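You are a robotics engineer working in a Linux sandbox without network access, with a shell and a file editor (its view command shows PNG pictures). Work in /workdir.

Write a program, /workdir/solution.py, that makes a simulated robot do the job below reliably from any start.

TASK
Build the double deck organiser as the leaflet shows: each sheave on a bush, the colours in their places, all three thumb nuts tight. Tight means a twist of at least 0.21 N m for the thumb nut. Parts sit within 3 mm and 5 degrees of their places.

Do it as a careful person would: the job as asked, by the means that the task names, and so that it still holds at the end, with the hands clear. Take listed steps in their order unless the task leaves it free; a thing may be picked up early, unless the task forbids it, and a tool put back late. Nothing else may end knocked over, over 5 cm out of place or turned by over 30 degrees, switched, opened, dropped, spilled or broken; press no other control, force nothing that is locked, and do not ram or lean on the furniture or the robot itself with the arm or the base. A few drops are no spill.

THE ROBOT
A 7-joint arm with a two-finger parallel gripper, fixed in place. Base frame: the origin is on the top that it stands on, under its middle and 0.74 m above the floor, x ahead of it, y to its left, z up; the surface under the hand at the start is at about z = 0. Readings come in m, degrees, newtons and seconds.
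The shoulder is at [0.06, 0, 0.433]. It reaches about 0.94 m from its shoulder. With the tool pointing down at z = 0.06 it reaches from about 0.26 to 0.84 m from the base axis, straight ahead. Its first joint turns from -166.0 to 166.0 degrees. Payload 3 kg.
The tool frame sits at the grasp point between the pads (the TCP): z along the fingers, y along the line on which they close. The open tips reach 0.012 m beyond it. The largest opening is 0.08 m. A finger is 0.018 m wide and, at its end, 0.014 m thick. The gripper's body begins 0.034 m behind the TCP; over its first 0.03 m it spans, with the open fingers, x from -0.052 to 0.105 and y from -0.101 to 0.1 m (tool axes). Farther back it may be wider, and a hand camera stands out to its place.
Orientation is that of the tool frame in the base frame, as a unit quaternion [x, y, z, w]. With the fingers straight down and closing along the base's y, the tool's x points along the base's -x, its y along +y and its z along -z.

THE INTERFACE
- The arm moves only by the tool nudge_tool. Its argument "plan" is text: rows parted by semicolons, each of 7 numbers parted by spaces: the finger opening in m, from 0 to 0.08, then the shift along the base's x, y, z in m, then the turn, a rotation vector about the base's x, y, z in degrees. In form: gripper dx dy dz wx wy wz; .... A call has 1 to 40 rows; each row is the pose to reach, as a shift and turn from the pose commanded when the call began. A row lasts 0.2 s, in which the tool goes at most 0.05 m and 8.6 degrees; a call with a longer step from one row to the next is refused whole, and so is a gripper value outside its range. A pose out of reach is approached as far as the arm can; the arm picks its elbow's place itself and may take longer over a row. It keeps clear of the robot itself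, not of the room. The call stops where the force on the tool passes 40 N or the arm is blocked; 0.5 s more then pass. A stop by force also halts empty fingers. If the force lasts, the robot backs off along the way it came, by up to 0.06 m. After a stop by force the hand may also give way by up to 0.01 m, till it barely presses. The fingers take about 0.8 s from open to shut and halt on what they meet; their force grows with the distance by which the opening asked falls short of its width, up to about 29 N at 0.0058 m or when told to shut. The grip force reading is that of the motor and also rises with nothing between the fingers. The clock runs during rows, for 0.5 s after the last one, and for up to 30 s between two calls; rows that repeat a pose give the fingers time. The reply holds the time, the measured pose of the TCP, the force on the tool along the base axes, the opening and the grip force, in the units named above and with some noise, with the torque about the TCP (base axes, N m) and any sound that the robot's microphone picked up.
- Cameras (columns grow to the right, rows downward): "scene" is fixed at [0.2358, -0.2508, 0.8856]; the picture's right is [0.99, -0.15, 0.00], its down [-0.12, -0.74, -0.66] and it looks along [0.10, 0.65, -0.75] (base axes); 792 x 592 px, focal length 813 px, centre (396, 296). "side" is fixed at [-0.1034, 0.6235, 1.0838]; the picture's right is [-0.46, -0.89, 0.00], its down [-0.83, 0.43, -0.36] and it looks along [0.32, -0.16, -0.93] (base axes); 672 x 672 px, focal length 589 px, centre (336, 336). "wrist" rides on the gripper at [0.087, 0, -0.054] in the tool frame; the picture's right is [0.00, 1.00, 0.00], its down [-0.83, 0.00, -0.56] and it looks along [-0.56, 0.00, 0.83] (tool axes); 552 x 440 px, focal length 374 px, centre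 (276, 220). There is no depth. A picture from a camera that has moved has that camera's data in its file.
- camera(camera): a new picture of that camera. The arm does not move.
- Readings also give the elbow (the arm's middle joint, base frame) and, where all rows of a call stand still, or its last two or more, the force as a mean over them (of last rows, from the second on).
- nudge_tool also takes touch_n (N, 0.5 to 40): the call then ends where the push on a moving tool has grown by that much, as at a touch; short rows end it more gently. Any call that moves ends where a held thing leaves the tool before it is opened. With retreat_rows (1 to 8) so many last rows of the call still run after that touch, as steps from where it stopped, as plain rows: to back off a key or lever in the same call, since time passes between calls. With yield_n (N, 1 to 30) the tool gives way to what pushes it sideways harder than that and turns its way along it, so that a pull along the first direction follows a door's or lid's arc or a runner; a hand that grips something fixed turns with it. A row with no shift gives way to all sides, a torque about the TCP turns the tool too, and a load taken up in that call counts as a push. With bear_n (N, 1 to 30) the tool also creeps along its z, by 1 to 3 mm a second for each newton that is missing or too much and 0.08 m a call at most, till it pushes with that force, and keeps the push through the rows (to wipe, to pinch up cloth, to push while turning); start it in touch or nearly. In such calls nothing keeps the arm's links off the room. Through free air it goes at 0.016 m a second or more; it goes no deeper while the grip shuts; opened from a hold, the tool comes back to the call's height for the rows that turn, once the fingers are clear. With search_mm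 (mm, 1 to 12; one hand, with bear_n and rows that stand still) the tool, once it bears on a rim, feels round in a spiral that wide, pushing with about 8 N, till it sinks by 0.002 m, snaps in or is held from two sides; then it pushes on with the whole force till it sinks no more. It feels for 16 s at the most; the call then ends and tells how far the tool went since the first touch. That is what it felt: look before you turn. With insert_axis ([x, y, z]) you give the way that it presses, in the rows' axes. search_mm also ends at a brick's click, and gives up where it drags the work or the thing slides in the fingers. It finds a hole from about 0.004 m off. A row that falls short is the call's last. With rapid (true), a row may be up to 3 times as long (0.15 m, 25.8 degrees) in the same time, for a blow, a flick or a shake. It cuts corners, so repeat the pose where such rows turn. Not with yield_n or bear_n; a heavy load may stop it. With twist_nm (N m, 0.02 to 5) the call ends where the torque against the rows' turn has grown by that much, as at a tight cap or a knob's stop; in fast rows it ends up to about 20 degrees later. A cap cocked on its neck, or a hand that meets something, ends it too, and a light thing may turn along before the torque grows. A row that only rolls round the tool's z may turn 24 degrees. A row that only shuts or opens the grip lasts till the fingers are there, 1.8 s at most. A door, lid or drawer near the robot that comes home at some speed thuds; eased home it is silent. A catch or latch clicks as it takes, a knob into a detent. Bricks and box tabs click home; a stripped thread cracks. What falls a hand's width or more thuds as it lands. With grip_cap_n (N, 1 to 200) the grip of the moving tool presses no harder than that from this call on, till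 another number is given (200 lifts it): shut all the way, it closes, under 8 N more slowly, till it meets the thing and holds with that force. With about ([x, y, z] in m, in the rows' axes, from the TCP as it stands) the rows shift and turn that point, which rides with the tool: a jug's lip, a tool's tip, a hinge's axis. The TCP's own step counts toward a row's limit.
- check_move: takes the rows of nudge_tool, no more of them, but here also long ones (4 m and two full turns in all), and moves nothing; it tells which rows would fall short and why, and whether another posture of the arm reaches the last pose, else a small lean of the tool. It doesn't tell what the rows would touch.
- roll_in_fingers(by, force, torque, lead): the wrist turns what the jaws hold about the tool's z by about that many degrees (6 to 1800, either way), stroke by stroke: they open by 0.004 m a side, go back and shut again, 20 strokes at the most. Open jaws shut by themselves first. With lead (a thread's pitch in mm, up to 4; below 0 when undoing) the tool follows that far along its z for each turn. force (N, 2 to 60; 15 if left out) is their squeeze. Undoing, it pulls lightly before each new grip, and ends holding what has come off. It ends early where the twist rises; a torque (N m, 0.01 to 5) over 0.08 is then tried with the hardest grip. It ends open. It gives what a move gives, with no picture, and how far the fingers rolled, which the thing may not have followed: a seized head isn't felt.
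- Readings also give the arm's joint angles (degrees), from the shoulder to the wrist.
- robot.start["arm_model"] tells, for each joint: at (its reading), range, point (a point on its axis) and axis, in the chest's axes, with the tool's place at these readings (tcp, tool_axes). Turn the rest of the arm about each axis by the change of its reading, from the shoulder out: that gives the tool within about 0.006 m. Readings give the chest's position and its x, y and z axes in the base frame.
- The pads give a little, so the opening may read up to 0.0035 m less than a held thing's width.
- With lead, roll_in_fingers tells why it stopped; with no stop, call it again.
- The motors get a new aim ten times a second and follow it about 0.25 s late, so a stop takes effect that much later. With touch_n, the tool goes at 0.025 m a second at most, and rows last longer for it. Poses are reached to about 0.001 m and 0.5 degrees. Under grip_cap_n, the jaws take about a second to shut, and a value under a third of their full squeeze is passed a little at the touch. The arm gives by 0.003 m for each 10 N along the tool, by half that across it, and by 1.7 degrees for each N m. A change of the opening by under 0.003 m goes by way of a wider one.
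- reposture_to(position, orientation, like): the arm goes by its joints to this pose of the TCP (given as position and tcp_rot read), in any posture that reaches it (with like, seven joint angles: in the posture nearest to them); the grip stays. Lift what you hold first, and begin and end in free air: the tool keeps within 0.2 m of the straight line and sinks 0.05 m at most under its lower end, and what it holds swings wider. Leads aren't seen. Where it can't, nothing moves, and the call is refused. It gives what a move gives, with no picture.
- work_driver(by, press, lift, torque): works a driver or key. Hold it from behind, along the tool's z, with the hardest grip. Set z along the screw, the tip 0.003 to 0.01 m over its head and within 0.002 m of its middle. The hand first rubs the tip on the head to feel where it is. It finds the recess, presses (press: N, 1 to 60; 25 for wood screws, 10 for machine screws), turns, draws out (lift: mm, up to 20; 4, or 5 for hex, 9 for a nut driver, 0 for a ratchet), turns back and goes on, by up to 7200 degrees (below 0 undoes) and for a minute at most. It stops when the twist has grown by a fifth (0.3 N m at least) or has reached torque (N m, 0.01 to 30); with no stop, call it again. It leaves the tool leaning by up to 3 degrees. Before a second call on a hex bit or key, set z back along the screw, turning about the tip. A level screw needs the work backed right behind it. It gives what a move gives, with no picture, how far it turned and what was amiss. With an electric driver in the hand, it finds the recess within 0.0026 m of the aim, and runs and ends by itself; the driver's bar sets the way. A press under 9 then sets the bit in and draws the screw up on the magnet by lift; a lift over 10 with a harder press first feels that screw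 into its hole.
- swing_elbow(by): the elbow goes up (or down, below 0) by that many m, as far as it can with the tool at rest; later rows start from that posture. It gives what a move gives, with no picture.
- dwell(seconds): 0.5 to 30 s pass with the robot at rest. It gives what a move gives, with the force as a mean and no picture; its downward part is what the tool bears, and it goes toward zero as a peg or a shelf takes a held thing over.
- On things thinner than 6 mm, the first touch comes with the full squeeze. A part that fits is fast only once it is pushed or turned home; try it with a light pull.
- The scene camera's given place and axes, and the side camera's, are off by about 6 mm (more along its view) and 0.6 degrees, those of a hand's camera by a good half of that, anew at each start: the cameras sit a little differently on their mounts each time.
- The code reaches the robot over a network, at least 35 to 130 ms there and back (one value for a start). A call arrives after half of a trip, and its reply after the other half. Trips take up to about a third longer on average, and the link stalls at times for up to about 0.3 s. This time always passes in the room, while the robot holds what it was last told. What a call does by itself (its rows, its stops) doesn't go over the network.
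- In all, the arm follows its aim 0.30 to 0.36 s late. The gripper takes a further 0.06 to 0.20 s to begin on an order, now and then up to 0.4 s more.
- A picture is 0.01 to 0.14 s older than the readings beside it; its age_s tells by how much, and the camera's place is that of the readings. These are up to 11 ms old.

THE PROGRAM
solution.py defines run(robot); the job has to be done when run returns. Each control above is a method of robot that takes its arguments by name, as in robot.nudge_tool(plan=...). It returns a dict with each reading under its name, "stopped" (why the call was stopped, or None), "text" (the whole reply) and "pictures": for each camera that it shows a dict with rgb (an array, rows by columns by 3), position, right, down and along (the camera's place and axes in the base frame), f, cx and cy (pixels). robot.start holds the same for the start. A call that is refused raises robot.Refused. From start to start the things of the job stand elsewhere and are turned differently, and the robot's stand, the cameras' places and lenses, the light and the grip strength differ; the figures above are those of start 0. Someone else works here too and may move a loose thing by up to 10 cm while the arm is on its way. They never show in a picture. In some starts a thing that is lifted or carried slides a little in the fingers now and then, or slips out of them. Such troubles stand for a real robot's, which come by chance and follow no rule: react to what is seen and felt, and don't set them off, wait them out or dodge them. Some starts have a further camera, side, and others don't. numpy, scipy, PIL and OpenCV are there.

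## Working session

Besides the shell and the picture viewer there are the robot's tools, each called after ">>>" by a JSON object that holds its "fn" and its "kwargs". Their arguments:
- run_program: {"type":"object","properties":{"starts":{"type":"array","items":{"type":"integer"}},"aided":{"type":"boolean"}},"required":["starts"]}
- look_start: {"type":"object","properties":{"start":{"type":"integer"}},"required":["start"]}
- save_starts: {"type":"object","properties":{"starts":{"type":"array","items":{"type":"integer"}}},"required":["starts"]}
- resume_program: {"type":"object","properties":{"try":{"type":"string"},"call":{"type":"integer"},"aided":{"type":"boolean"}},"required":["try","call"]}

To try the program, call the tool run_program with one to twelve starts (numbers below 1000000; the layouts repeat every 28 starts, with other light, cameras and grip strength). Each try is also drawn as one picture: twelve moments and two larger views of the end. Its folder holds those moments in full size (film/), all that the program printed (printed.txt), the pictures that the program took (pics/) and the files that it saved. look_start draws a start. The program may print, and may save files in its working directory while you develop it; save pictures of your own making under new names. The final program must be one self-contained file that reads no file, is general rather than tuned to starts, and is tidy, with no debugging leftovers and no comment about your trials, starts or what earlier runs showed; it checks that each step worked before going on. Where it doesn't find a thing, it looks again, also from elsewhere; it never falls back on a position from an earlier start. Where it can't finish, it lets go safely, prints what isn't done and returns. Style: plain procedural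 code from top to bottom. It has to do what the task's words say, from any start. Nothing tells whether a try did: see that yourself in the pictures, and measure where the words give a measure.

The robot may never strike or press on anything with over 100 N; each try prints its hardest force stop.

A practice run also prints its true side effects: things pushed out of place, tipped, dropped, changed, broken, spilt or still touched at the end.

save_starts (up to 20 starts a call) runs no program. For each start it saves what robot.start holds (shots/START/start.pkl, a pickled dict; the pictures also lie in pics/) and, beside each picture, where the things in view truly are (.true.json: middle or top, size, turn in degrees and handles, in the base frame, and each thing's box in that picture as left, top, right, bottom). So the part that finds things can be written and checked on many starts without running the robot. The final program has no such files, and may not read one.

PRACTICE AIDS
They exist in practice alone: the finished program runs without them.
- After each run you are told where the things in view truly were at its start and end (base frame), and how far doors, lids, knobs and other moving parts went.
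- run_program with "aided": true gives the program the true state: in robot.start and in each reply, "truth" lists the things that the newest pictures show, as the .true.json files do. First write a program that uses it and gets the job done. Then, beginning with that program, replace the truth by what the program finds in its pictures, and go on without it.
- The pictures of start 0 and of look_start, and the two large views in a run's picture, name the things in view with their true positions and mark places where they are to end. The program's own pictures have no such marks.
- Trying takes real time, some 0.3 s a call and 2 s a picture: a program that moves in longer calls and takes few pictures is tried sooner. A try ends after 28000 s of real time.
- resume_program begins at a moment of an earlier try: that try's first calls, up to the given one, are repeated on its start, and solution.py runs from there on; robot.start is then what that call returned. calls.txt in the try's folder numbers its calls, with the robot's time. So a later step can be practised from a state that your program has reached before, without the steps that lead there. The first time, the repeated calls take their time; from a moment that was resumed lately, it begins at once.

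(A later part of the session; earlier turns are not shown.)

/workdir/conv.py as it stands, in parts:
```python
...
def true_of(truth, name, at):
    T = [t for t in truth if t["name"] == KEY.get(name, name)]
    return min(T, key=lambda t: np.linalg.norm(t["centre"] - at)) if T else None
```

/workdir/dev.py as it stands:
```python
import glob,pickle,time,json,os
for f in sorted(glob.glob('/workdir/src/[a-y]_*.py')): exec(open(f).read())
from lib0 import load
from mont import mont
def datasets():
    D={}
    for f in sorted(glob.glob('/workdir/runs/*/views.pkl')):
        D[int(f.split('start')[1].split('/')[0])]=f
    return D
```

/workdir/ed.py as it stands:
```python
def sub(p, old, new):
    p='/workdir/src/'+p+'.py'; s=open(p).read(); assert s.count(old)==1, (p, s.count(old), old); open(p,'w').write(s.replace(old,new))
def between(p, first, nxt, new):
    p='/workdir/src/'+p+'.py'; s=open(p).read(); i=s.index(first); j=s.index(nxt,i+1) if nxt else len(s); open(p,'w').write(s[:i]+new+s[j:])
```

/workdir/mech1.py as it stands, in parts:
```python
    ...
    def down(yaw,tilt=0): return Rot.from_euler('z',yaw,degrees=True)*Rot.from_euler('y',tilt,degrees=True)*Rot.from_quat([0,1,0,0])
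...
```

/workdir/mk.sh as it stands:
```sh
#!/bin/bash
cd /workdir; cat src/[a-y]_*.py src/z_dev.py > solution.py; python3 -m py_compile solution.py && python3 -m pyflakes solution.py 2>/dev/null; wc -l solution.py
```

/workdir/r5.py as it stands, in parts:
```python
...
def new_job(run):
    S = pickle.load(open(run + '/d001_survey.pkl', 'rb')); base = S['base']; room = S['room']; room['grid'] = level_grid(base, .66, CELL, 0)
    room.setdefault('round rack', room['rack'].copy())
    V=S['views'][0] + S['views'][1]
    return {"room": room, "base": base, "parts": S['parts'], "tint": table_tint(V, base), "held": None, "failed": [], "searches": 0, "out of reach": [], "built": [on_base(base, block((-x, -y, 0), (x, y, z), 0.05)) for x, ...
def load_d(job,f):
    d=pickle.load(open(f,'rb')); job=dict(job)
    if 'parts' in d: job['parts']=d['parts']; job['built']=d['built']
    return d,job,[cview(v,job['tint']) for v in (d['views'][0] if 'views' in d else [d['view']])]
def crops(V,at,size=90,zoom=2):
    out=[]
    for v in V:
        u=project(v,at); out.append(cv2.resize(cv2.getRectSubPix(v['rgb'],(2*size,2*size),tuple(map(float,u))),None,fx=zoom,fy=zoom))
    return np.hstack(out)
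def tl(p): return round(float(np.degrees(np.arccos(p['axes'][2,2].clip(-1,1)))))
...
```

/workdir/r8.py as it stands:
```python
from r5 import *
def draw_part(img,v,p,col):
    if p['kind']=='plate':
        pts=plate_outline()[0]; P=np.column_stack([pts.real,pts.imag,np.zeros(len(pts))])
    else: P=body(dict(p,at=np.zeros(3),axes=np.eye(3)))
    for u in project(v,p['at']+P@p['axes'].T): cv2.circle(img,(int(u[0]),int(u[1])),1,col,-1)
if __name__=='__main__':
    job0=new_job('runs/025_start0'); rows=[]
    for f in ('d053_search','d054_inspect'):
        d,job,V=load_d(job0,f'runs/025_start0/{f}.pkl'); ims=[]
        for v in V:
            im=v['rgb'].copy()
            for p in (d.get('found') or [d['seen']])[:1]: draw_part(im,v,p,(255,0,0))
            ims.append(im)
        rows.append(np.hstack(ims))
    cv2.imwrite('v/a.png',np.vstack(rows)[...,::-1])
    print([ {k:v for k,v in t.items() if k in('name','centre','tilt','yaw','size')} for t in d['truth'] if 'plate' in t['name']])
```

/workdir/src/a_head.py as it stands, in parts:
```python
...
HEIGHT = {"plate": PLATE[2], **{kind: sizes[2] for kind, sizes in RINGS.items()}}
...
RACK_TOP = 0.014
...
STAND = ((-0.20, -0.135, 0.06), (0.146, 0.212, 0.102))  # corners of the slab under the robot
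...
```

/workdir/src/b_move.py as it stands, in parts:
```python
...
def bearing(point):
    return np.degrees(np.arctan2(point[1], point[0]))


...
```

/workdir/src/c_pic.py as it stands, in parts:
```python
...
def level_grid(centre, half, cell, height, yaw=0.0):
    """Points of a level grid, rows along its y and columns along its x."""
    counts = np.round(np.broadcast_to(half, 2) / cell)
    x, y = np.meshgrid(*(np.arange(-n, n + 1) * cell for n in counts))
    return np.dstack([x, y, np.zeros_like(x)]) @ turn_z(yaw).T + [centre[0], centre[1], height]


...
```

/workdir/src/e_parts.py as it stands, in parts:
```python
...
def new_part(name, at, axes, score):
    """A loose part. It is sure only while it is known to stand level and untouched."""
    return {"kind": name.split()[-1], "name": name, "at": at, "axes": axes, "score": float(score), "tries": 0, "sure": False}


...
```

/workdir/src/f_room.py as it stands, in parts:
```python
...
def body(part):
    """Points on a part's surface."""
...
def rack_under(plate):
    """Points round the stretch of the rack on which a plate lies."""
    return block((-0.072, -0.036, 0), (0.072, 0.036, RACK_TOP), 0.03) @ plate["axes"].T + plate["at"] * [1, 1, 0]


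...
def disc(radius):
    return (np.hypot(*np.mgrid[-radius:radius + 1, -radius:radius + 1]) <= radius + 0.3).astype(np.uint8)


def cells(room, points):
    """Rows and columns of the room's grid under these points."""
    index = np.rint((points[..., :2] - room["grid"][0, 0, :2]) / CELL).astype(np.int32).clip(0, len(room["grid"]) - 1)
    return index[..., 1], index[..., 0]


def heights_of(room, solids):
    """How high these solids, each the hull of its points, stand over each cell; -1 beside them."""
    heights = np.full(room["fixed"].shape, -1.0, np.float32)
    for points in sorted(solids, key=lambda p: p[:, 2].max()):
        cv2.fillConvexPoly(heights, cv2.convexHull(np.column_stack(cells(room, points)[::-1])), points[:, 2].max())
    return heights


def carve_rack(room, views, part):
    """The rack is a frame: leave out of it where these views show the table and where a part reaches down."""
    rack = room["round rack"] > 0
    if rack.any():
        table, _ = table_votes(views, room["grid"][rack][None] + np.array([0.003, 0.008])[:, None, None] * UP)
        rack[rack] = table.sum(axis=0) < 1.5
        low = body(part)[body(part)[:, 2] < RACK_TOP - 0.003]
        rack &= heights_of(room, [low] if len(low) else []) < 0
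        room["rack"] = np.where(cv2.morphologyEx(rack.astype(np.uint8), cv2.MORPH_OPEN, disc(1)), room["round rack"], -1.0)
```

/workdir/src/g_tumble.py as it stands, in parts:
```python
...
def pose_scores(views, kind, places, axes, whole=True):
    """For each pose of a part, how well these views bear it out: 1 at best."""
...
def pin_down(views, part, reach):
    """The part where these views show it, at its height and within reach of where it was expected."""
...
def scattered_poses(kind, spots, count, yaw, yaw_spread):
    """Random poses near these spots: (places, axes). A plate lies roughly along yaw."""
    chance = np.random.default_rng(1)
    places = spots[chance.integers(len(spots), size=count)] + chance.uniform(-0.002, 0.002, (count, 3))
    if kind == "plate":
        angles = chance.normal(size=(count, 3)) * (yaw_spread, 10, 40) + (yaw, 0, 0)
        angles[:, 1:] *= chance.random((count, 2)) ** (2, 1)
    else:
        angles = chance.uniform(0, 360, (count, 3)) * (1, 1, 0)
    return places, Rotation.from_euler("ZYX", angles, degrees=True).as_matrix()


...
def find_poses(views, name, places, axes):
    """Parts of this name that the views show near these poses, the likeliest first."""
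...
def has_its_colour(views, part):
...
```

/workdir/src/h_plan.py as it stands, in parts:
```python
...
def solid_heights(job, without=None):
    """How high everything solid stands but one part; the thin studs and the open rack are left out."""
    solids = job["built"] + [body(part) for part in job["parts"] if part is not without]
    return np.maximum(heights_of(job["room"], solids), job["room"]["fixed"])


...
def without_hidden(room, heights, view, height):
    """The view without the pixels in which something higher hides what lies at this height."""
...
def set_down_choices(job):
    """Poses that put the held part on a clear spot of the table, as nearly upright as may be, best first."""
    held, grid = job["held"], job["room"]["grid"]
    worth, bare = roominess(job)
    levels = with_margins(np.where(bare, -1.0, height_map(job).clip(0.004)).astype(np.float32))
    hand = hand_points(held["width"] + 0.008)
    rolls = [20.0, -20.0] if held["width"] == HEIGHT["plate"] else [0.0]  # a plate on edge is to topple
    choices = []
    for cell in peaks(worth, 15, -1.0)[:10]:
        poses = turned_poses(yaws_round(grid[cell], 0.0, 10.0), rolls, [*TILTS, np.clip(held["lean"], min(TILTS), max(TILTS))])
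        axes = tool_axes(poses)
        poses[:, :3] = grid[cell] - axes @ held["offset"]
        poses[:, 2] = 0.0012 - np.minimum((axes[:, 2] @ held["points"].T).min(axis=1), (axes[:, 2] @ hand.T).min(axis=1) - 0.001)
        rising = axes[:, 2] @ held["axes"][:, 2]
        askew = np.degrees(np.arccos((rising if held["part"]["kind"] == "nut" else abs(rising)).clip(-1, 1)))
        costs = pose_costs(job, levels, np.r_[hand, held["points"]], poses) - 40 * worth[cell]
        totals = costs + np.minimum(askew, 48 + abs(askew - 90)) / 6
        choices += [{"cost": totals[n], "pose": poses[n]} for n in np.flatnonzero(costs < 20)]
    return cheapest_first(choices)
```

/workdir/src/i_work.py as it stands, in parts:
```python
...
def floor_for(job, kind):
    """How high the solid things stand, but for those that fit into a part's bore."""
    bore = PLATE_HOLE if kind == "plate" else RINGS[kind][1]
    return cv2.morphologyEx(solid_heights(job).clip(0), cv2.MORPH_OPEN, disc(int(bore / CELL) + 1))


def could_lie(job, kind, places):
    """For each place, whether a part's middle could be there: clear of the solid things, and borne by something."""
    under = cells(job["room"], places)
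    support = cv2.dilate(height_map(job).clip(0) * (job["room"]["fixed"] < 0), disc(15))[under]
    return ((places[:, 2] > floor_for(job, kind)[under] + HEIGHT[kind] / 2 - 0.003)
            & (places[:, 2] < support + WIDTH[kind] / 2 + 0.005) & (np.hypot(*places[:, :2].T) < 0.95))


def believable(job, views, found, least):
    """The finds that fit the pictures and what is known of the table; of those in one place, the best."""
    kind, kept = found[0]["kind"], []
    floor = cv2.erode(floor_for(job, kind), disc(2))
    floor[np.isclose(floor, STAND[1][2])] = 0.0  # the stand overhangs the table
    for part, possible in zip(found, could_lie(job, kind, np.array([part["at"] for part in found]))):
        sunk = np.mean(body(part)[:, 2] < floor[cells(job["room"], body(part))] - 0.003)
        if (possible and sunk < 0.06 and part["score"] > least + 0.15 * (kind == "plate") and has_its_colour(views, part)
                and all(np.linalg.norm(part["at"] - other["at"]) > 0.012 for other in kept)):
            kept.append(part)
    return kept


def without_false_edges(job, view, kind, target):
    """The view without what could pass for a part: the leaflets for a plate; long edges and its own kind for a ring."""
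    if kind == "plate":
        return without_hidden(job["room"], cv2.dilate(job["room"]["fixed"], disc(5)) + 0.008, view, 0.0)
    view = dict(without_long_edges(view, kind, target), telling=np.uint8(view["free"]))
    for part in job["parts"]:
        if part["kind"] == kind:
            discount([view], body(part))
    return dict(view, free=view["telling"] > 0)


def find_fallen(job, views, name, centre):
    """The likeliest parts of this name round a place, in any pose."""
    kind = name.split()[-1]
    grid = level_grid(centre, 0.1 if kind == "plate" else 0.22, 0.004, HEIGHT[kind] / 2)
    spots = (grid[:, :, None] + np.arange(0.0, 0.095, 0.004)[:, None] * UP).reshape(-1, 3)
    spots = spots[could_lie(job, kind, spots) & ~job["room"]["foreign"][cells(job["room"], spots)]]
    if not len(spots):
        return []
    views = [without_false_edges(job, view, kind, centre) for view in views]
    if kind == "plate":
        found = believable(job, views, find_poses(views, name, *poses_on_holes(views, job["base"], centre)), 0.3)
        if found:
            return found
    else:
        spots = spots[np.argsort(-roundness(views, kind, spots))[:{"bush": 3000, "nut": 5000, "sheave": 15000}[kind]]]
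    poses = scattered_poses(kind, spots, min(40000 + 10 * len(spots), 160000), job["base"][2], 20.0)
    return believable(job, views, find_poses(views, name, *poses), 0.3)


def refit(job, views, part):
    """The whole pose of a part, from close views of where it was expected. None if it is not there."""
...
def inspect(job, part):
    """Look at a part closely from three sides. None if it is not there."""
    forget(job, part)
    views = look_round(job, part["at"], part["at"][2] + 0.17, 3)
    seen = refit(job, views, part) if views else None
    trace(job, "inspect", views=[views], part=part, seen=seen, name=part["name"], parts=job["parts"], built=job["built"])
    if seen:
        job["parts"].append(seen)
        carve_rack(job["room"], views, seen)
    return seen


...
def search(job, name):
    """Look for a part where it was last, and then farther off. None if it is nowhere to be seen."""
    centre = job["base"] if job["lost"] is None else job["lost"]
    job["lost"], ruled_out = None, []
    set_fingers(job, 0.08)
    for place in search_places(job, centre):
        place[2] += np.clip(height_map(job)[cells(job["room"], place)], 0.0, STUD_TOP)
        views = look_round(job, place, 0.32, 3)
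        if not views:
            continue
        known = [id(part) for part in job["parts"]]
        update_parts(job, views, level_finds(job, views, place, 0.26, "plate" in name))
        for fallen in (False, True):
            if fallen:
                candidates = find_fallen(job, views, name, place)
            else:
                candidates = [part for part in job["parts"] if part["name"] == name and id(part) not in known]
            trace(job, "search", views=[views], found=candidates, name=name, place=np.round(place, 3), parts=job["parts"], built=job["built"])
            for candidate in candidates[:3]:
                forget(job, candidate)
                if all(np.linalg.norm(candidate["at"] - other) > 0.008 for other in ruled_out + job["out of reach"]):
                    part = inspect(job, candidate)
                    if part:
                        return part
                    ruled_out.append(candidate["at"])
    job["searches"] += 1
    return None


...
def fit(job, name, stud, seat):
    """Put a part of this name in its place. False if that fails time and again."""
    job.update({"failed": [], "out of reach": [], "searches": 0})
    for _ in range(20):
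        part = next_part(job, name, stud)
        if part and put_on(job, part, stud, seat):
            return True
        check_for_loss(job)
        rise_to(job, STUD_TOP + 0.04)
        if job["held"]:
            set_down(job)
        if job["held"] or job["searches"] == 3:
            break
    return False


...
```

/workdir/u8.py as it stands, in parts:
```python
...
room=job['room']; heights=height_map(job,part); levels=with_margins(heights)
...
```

```bash
cd /workdir && cat conv.py | head -30; cat > r24.py <<'EOF'
from r8 import *
job0=new_job('runs/030_start26'); rows=[]
for n in (68,110):
    d,job,V=load_d(job0,f'runs/030_start26/d{n:03d}_inspect.pkl'); part=d['part']
    job['parts']=d['parts']
    t=true_of(d['truth'],d['name'],part['at']); print(t['centre'],t.get('tilt'))
    im=crops(V,part['at'],70,3); rows.append(np.pad(im,((0,0),(0,1260-im.shape[1]),(0,0))))
    spots = part["at"] + np.mgrid[-3:4, -3:4, -3:4].reshape(3, -1).T * 0.004
    W=[without_hidden(job["room"], solid_heights(job), without_false_edges(job, v, part["kind"], part["at"]), part["at"][2]) for v in V]
    F=find_poses(W, part["name"], *scattered_poses('bush',spots,12000,0,3.0))
    print(n,[np.round(v['eye'],2) for v in V],[(np.round(p['at'],3).tolist(),tl(p),round(p['score'],2),has_its_colour(W,p)) for p in F[:8]])
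    p=pin_down(W,new_part('bush',np.array(t['centre']),np.eye(3),0),0.004); print('upright',p['at'],p['score'],pose_scores(W,'bush',p['at'][None],np.eye(3)[None]),pose_scores(V,'bush',p['at'][None],np.eye(3)[None]))
cv2.imwrite('v/a.png',np.vstack(rows)[...,::-1])
EOF
python3 r24.py
```

```text
from dev import *
np.set_printoptions(suppress=True, precision=3, linewidth=200)
def trace(*a, **k): pass
import dev; dev.trace = trace
KEY = {"bush": "axle bush", "nut": "thumb nut"}
def cpart(p):
    if "axes" in p: return p
    k = p["kind"]
    if p["lying"]: return dict(new_part(p["name"], p["at"] + WIDTH[k] / 2 * UP, frames(turn_z(p["yaw"])[:, 0], UP), p.get("score", 0)))
    return dict(new_part(p["name"], p["at"] + HEIGHT[k] / 2 * UP, turn_z(p["yaw"]), p.get("score", 0)), sure=True)
def cview(v, t):
    v = dict(v, edges=picture_edges(v["rgb"])); return dict(v, table=bare_table(v, t), telling=v["free"])
_J = {}
def old_job(run):
    if run not in _J:
        _J.clear()
        S = pickle.load(open(run + '/d001_survey.pkl', 'rb')); base = S['base']
        room = S['room']; room['grid'] = level_grid(base, .66, CELL, 0)
        parts = [cpart(p) for p in S.get('found', S.get('parts'))]
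        room["fixed"][room["beyond"] > WALL_GAP] = 9.0
        room["rack"] = room["round rack"] = heights_of(room, [rack_under(p) for p in parts if p["at"][2] > RACK_TOP])
        room["studs"] = heights_of(room, [on_base(base, drum(0.004, 0.0, STUD_TOP, 0.004) + [s, 0, 0]) for s in STUDS])
        _J[run] = {"room": room, "base": base, "parts": parts, "tint": table_tint(S['views'][0] + S['views'][1], base), "held": None,
                   "built": [on_base(base, block((-x, -y, 0), (x, y, z), 0.05)) for x, y, z in (WOOD, BED)],
                   "pose": np.r_[base[:2], 0.2, bearing(base), 0, 0], "reading": {"opening": 0.08}}
    j = dict(_J[run]); j["room"] = dict(j["room"], rack=j["room"]["rack"].copy()); return j
def true_of(truth, name, at):
    T = [t for t in truth if t["name"] == KEY.get(name, name)]
    return min(T, key=lambda t: np.linalg.norm(t["centre"] - at)) if T else None
[0.371, -0.085, 0.008] 0
68 [array([0.4 , 0.04, 0.18]), array([ 0.37, -0.07,  0.19])] [([0.371, -0.085, 0.008], 0, 1.0, np.False_), ([0.371, -0.085, 0.008], 0, 1.0, np.False_), ([0.371, -0.085, 0.008], 0, 1.0, np.False_), ([0.371, -0.085, 0.008], 0, 1.0, np.False_), ([0.371, -0.085, 0.007], 0, 0.88, np.False_), ([0.371, -0.085, 0.007], 0, 0.88, np.False_), ([0.371, -0.085, 0.007], 0, 0.88, np.False_), ([0.371, -0.085, 0.007], 0, 0.88, np.False_)]
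upright [ 0.371 -0.085  0.008] 0.86357355 [0.856] [0.86]
[0.696, -0.347, 0.01] 90
110 [array([ 0.54, -0.3 ,  0.18]), array([ 0.58, -0.43,  0.18]), array([ 0.68, -0.35,  0.18])] [([0.691, -0.347, 0.016], 89, 0.48, np.True_), ([0.696, -0.345, 0.008], 0, 0.44, np.True_), ([0.696, -0.345, 0.008], 0, 0.44, np.True_), ([0.696, -0.345, 0.008], 0, 0.44, np.True_), ([0.689, -0.346, 0.011], 52, 0.4, np.True_), ([0.686, -0.344, 0.016], 53, 0.39, np.True_), ([0.686, -0.344, 0.019], 67, 0.36, np.True_), ([0.686, -0.342, 0.02], 72, 0.36, np.False_)]
upright [ 0.694 -0.346  0.01 ] 0.26076302 [0.374] [0.38]
```

View /workdir/v/a.png

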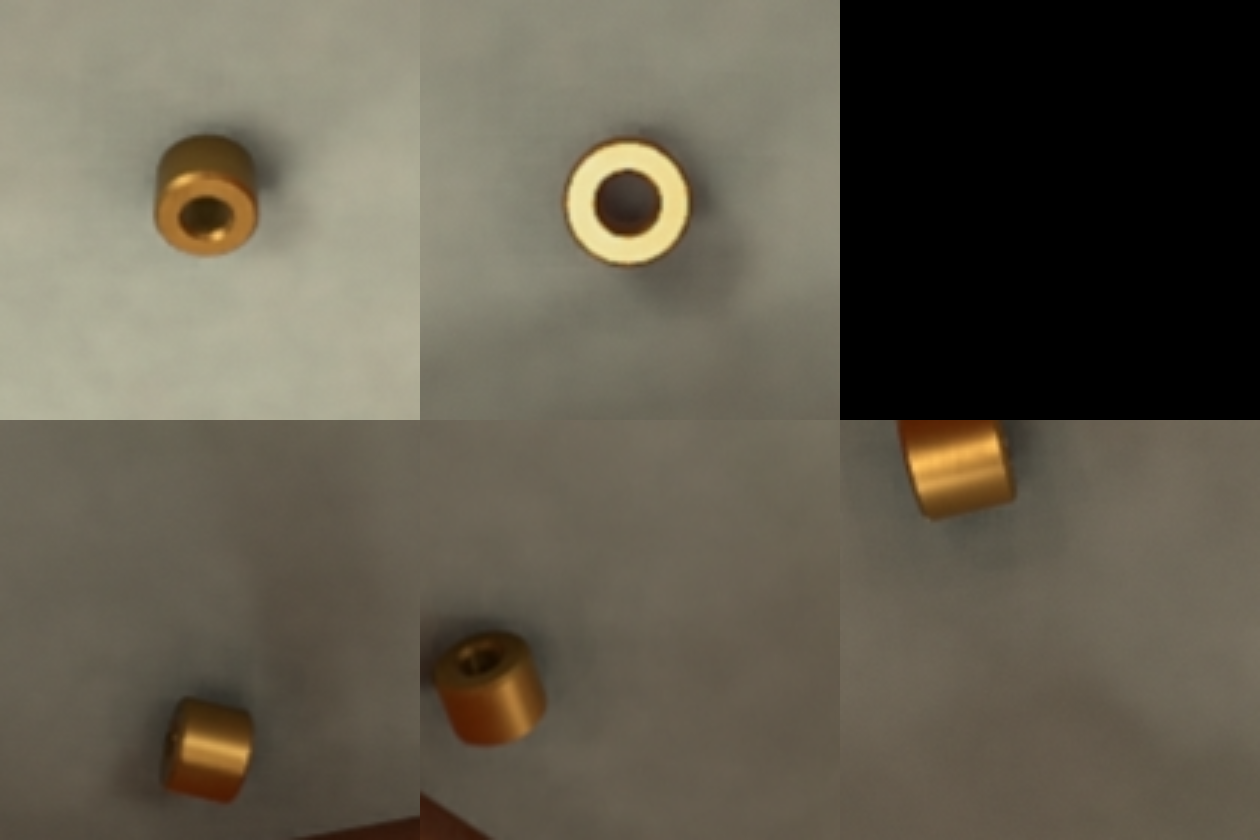

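```bash
cd /workdir && python3 - <<'EOF'
from ed import *
between("i_work", "def believable(", "def without_false_edges(", '''def believable(job, views, found, least):
    """The finds that fit the pictures and what is known of the table; of those in one place, the best."""
    kind, fitting, kept = found[0]["kind"], [], []
    floor = cv2.erode(floor_for(job, kind), disc(2))
    floor[np.isclose(floor, STAND[1][2])] = 0.0  # the stand overhangs the table
    for part, possible in zip(found, could_lie(job, kind, np.array([part["at"] for part in found]))):
        sunk = np.mean(body(part)[:, 2] < floor[cells(job["room"], body(part))] - 0.003)
        if possible and sunk < 0.06 and part["score"] > least + 0.15 * (kind == "plate"):
            fitting.append(part)
    for part in fitting:
        near = [other for other in fitting if np.linalg.norm(part["at"] - other["at"]) < 0.012]
        if part is near[0] and any(has_its_colour(views, other) for other in near):
            kept.append(part)
    return kept


''')
sub("i_work", '''def find_fallen(job, views, name, centre):
    """The likeliest parts of this name round a place, in any pose."""
    kind = name.split()[-1]
    grid = level_grid(centre, 0.1 if kind == "plate" else 0.22, 0.004, HEIGHT[kind] / 2)''', '''def find_fallen(job, views, name, centre, reach):
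    """The likeliest parts of this name within reach of a place, in any pose."""
    kind = name.split()[-1]
    grid = level_grid(centre, reach / 2 if kind == "plate" else reach, 0.004, HEIGHT[kind] / 2)''')
sub("i_work", "find_fallen(job, views, name, place)", "find_fallen(job, views, name, place, 0.22)")
sub("g_tumble", '''        angles[:, 1:] *= chance.random((count, 2)) ** (2, 1)
''', '''        angles[:, 1:] *= chance.random((count, 2)) ** (2, 1)
        angles[::4] = angles[::4] * (1, 0.5, 0.5) + (0, 0, 90)
''')
sub("g_tumble", "A plate lies roughly along yaw.", "A plate lies, or stands on edge, roughly along yaw.")
EOF
cat ed.py; cat > r25.py <<'EOF'
from r8 import *
job0=new_job('runs/030_start23'); rows=[]
for n in (134,144,146,147):
    d,job,V=load_d(job0,f'runs/030_start23/d{n:03d}_inspect.pkl'); part=d['part']
    t=true_of(d['truth'],d['name'],part['at'])
    im=crops(V,part['at'],200,1); rows.append(np.pad(im,((0,0),(0,1200-im.shape[1]),(0,0))))
    spots = part["at"] + np.mgrid[-3:4, -3:4, -3:4].reshape(3, -1).T * 0.004
    W=[without_hidden(job["room"], solid_heights(job), without_false_edges(job, v, part["kind"], part["at"]), part["at"][2]) for v in V]
    F=find_poses(W, part["name"], *scattered_poses('plate',spots,12000,bearing(part['axes'][:,0]),3.0))
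    print(n,part['at'],round(bearing(part['axes'][:,0])),t['centre'],t.get('tilt'),[(np.round(p['at'],3).tolist(),tl(p),round(p['score'],2),bool(has_its_colour(W,p))) for p in F[:4]])
    p=refit(job,V,part); print('  ->',p and (p['at'],tl(p),p['score']))
cv2.imwrite('v/a.png',np.vstack(rows[::2])[...,::-1])
EOF
python3 r25.py
```

```text
def sub(p, old, new):
    p='/workdir/src/'+p+'.py'; s=open(p).read(); assert s.count(old)==1, (p, s.count(old), old); open(p,'w').write(s.replace(old,new))
def between(p, first, nxt, new):
    p='/workdir/src/'+p+'.py'; s=open(p).read(); i=s.index(first); j=s.index(nxt,i+1) if nxt else len(s); open(p,'w').write(s[:i]+new+s[j:])
134 [0.392 0.014 0.041] 120 [0.392, 0.013, 0.025] 90 [([0.394, 0.016, 0.033], 85, 0.45, True), ([0.394, 0.016, 0.033], 85, 0.45, True), ([0.394, 0.015, 0.029], 89, 0.45, True), ([0.393, 0.016, 0.028], 88, 0.45, True)]
  -> None
144 [0.397 0.017 0.017] 118 [0.392, 0.013, 0.025] 90 [([0.403, 0.018, 0.005], 77, 0.46, True), ([0.397, 0.016, 0.018], 80, 0.46, True), ([0.391, 0.013, 0.03], 82, 0.45, True), ([0.391, 0.013, 0.029], 82, 0.45, True)]
  -> None
146 [0.395 0.014 0.024] -60 [0.392, 0.013, 0.025] 90 [([0.392, 0.013, 0.024], 76, 0.55, True), ([0.393, 0.014, 0.027], 74, 0.5, True), ([0.393, 0.015, 0.027], 89, 0.48, True), ([0.389, 0.01, 0.019], 76, 0.46, True)]
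  -> None
147 [0.408 0.027 0.003] -63 [0.392, 0.013, 0.025] 90 [([0.392, 0.012, 0.023], 90, 0.59, True), ([0.392, 0.012, 0.024], 90, 0.58, True), ([0.391, 0.013, 0.021], 77, 0.4, True), ([0.393, 0.015, 0.001], 54, 0.31, True)]
  -> (array([0.392, 0.012, 0.023]), 90, 0.5867696758093066)
```

View /workdir/v/a.png

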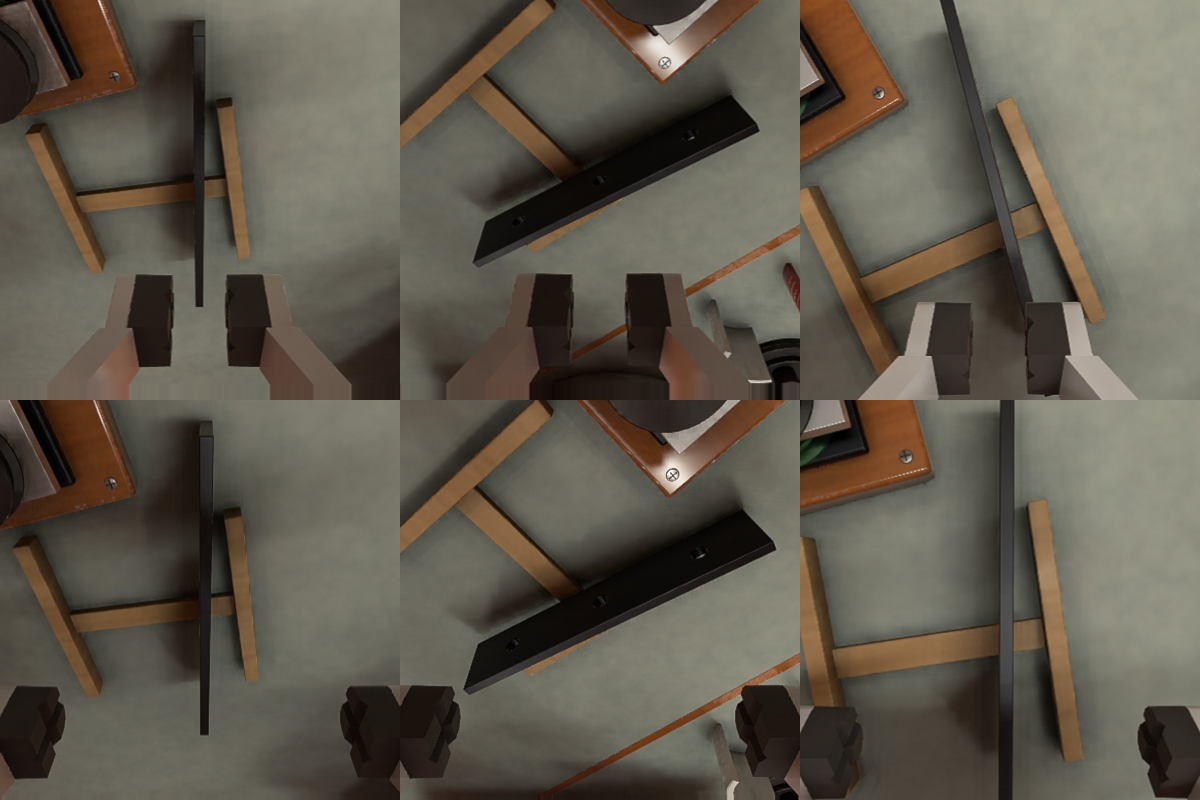

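```bash
cd /workdir && python3 - <<'EOF'
from ed import *
sub("i_work", '''def find_fallen(job, views, name, centre, reach):
    """The likeliest parts of this name within reach of a place, in any pose."""
    kind = name.split()[-1]
    grid = level_grid(centre, reach / 2 if kind == "plate" else reach, 0.004, HEIGHT[kind] / 2)''', '''def find_fallen(job, views, name, centre):
    """The likeliest parts of this name round a place, in any pose."""
    kind = name.split()[-1]
    grid = level_grid(centre, 0.1 if kind == "plate" else 0.22, 0.004, HEIGHT[kind] / 2)''')
sub("i_work", "find_fallen(job, views, name, place, 0.22)", "find_fallen(job, views, name, place)")
sub("i_work", "for _ in range(20):", "for _ in range(40):")
sub("h_plan", '''if held["width"] == HEIGHT["plate"] else''', '''if job["reading"]["opening"] < HEIGHT["plate"] + 0.004 else''')
sub("f_room", '''def carve_rack(room, views, part):
    """The rack is a frame: leave out of it where these views show the table and where a part reaches down."""
    rack = room["round rack"] > 0
''', '''def update_rack(room, views, part):
    """The rack is a frame under the plates: leave out of it where these views show the table and where a part reaches down."""
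    if part["kind"] == "plate" and abs(body(part)[:, 2].min() - RACK_TOP) < 0.002 and part["axes"][2, 2] > 0.99:
        room["round rack"] = np.maximum(room["round rack"], heights_of(room, [rack_under(part)]))
    rack = room["round rack"] > 0
''')
sub("i_work", "carve_rack(", "update_rack(")
sub("f_room", '''room["round rack"], -1.0)''', '''room["round rack"], np.float32(-1.0))''')
EOF
python3 r24.py >/dev/null; cat > r26.py <<'EOF'
from r8 import *
job0=new_job('runs/030_start26')
d,job,V=load_d(job0,'runs/030_start26/d068_inspect.pkl'); p=refit(job,V,d['part']); print(p['at'],tl(p),p['score'])
job0=new_job('runs/030_start23')
d,job,V=load_d(job0,'runs/030_start23/d128_inspect.pkl'); print((job['room']['rack']>0).sum()); update_rack(job['room'],V,d['seen']); print((job['room']['rack']>0).sum(),job['room']['rack'].dtype)
EOF
python3 r26.py; ./mk.sh
```

```text
[ 0.371 -0.085  0.007] 0 1.0008374452590942
5424
3145 float32
2060 solution.py
```

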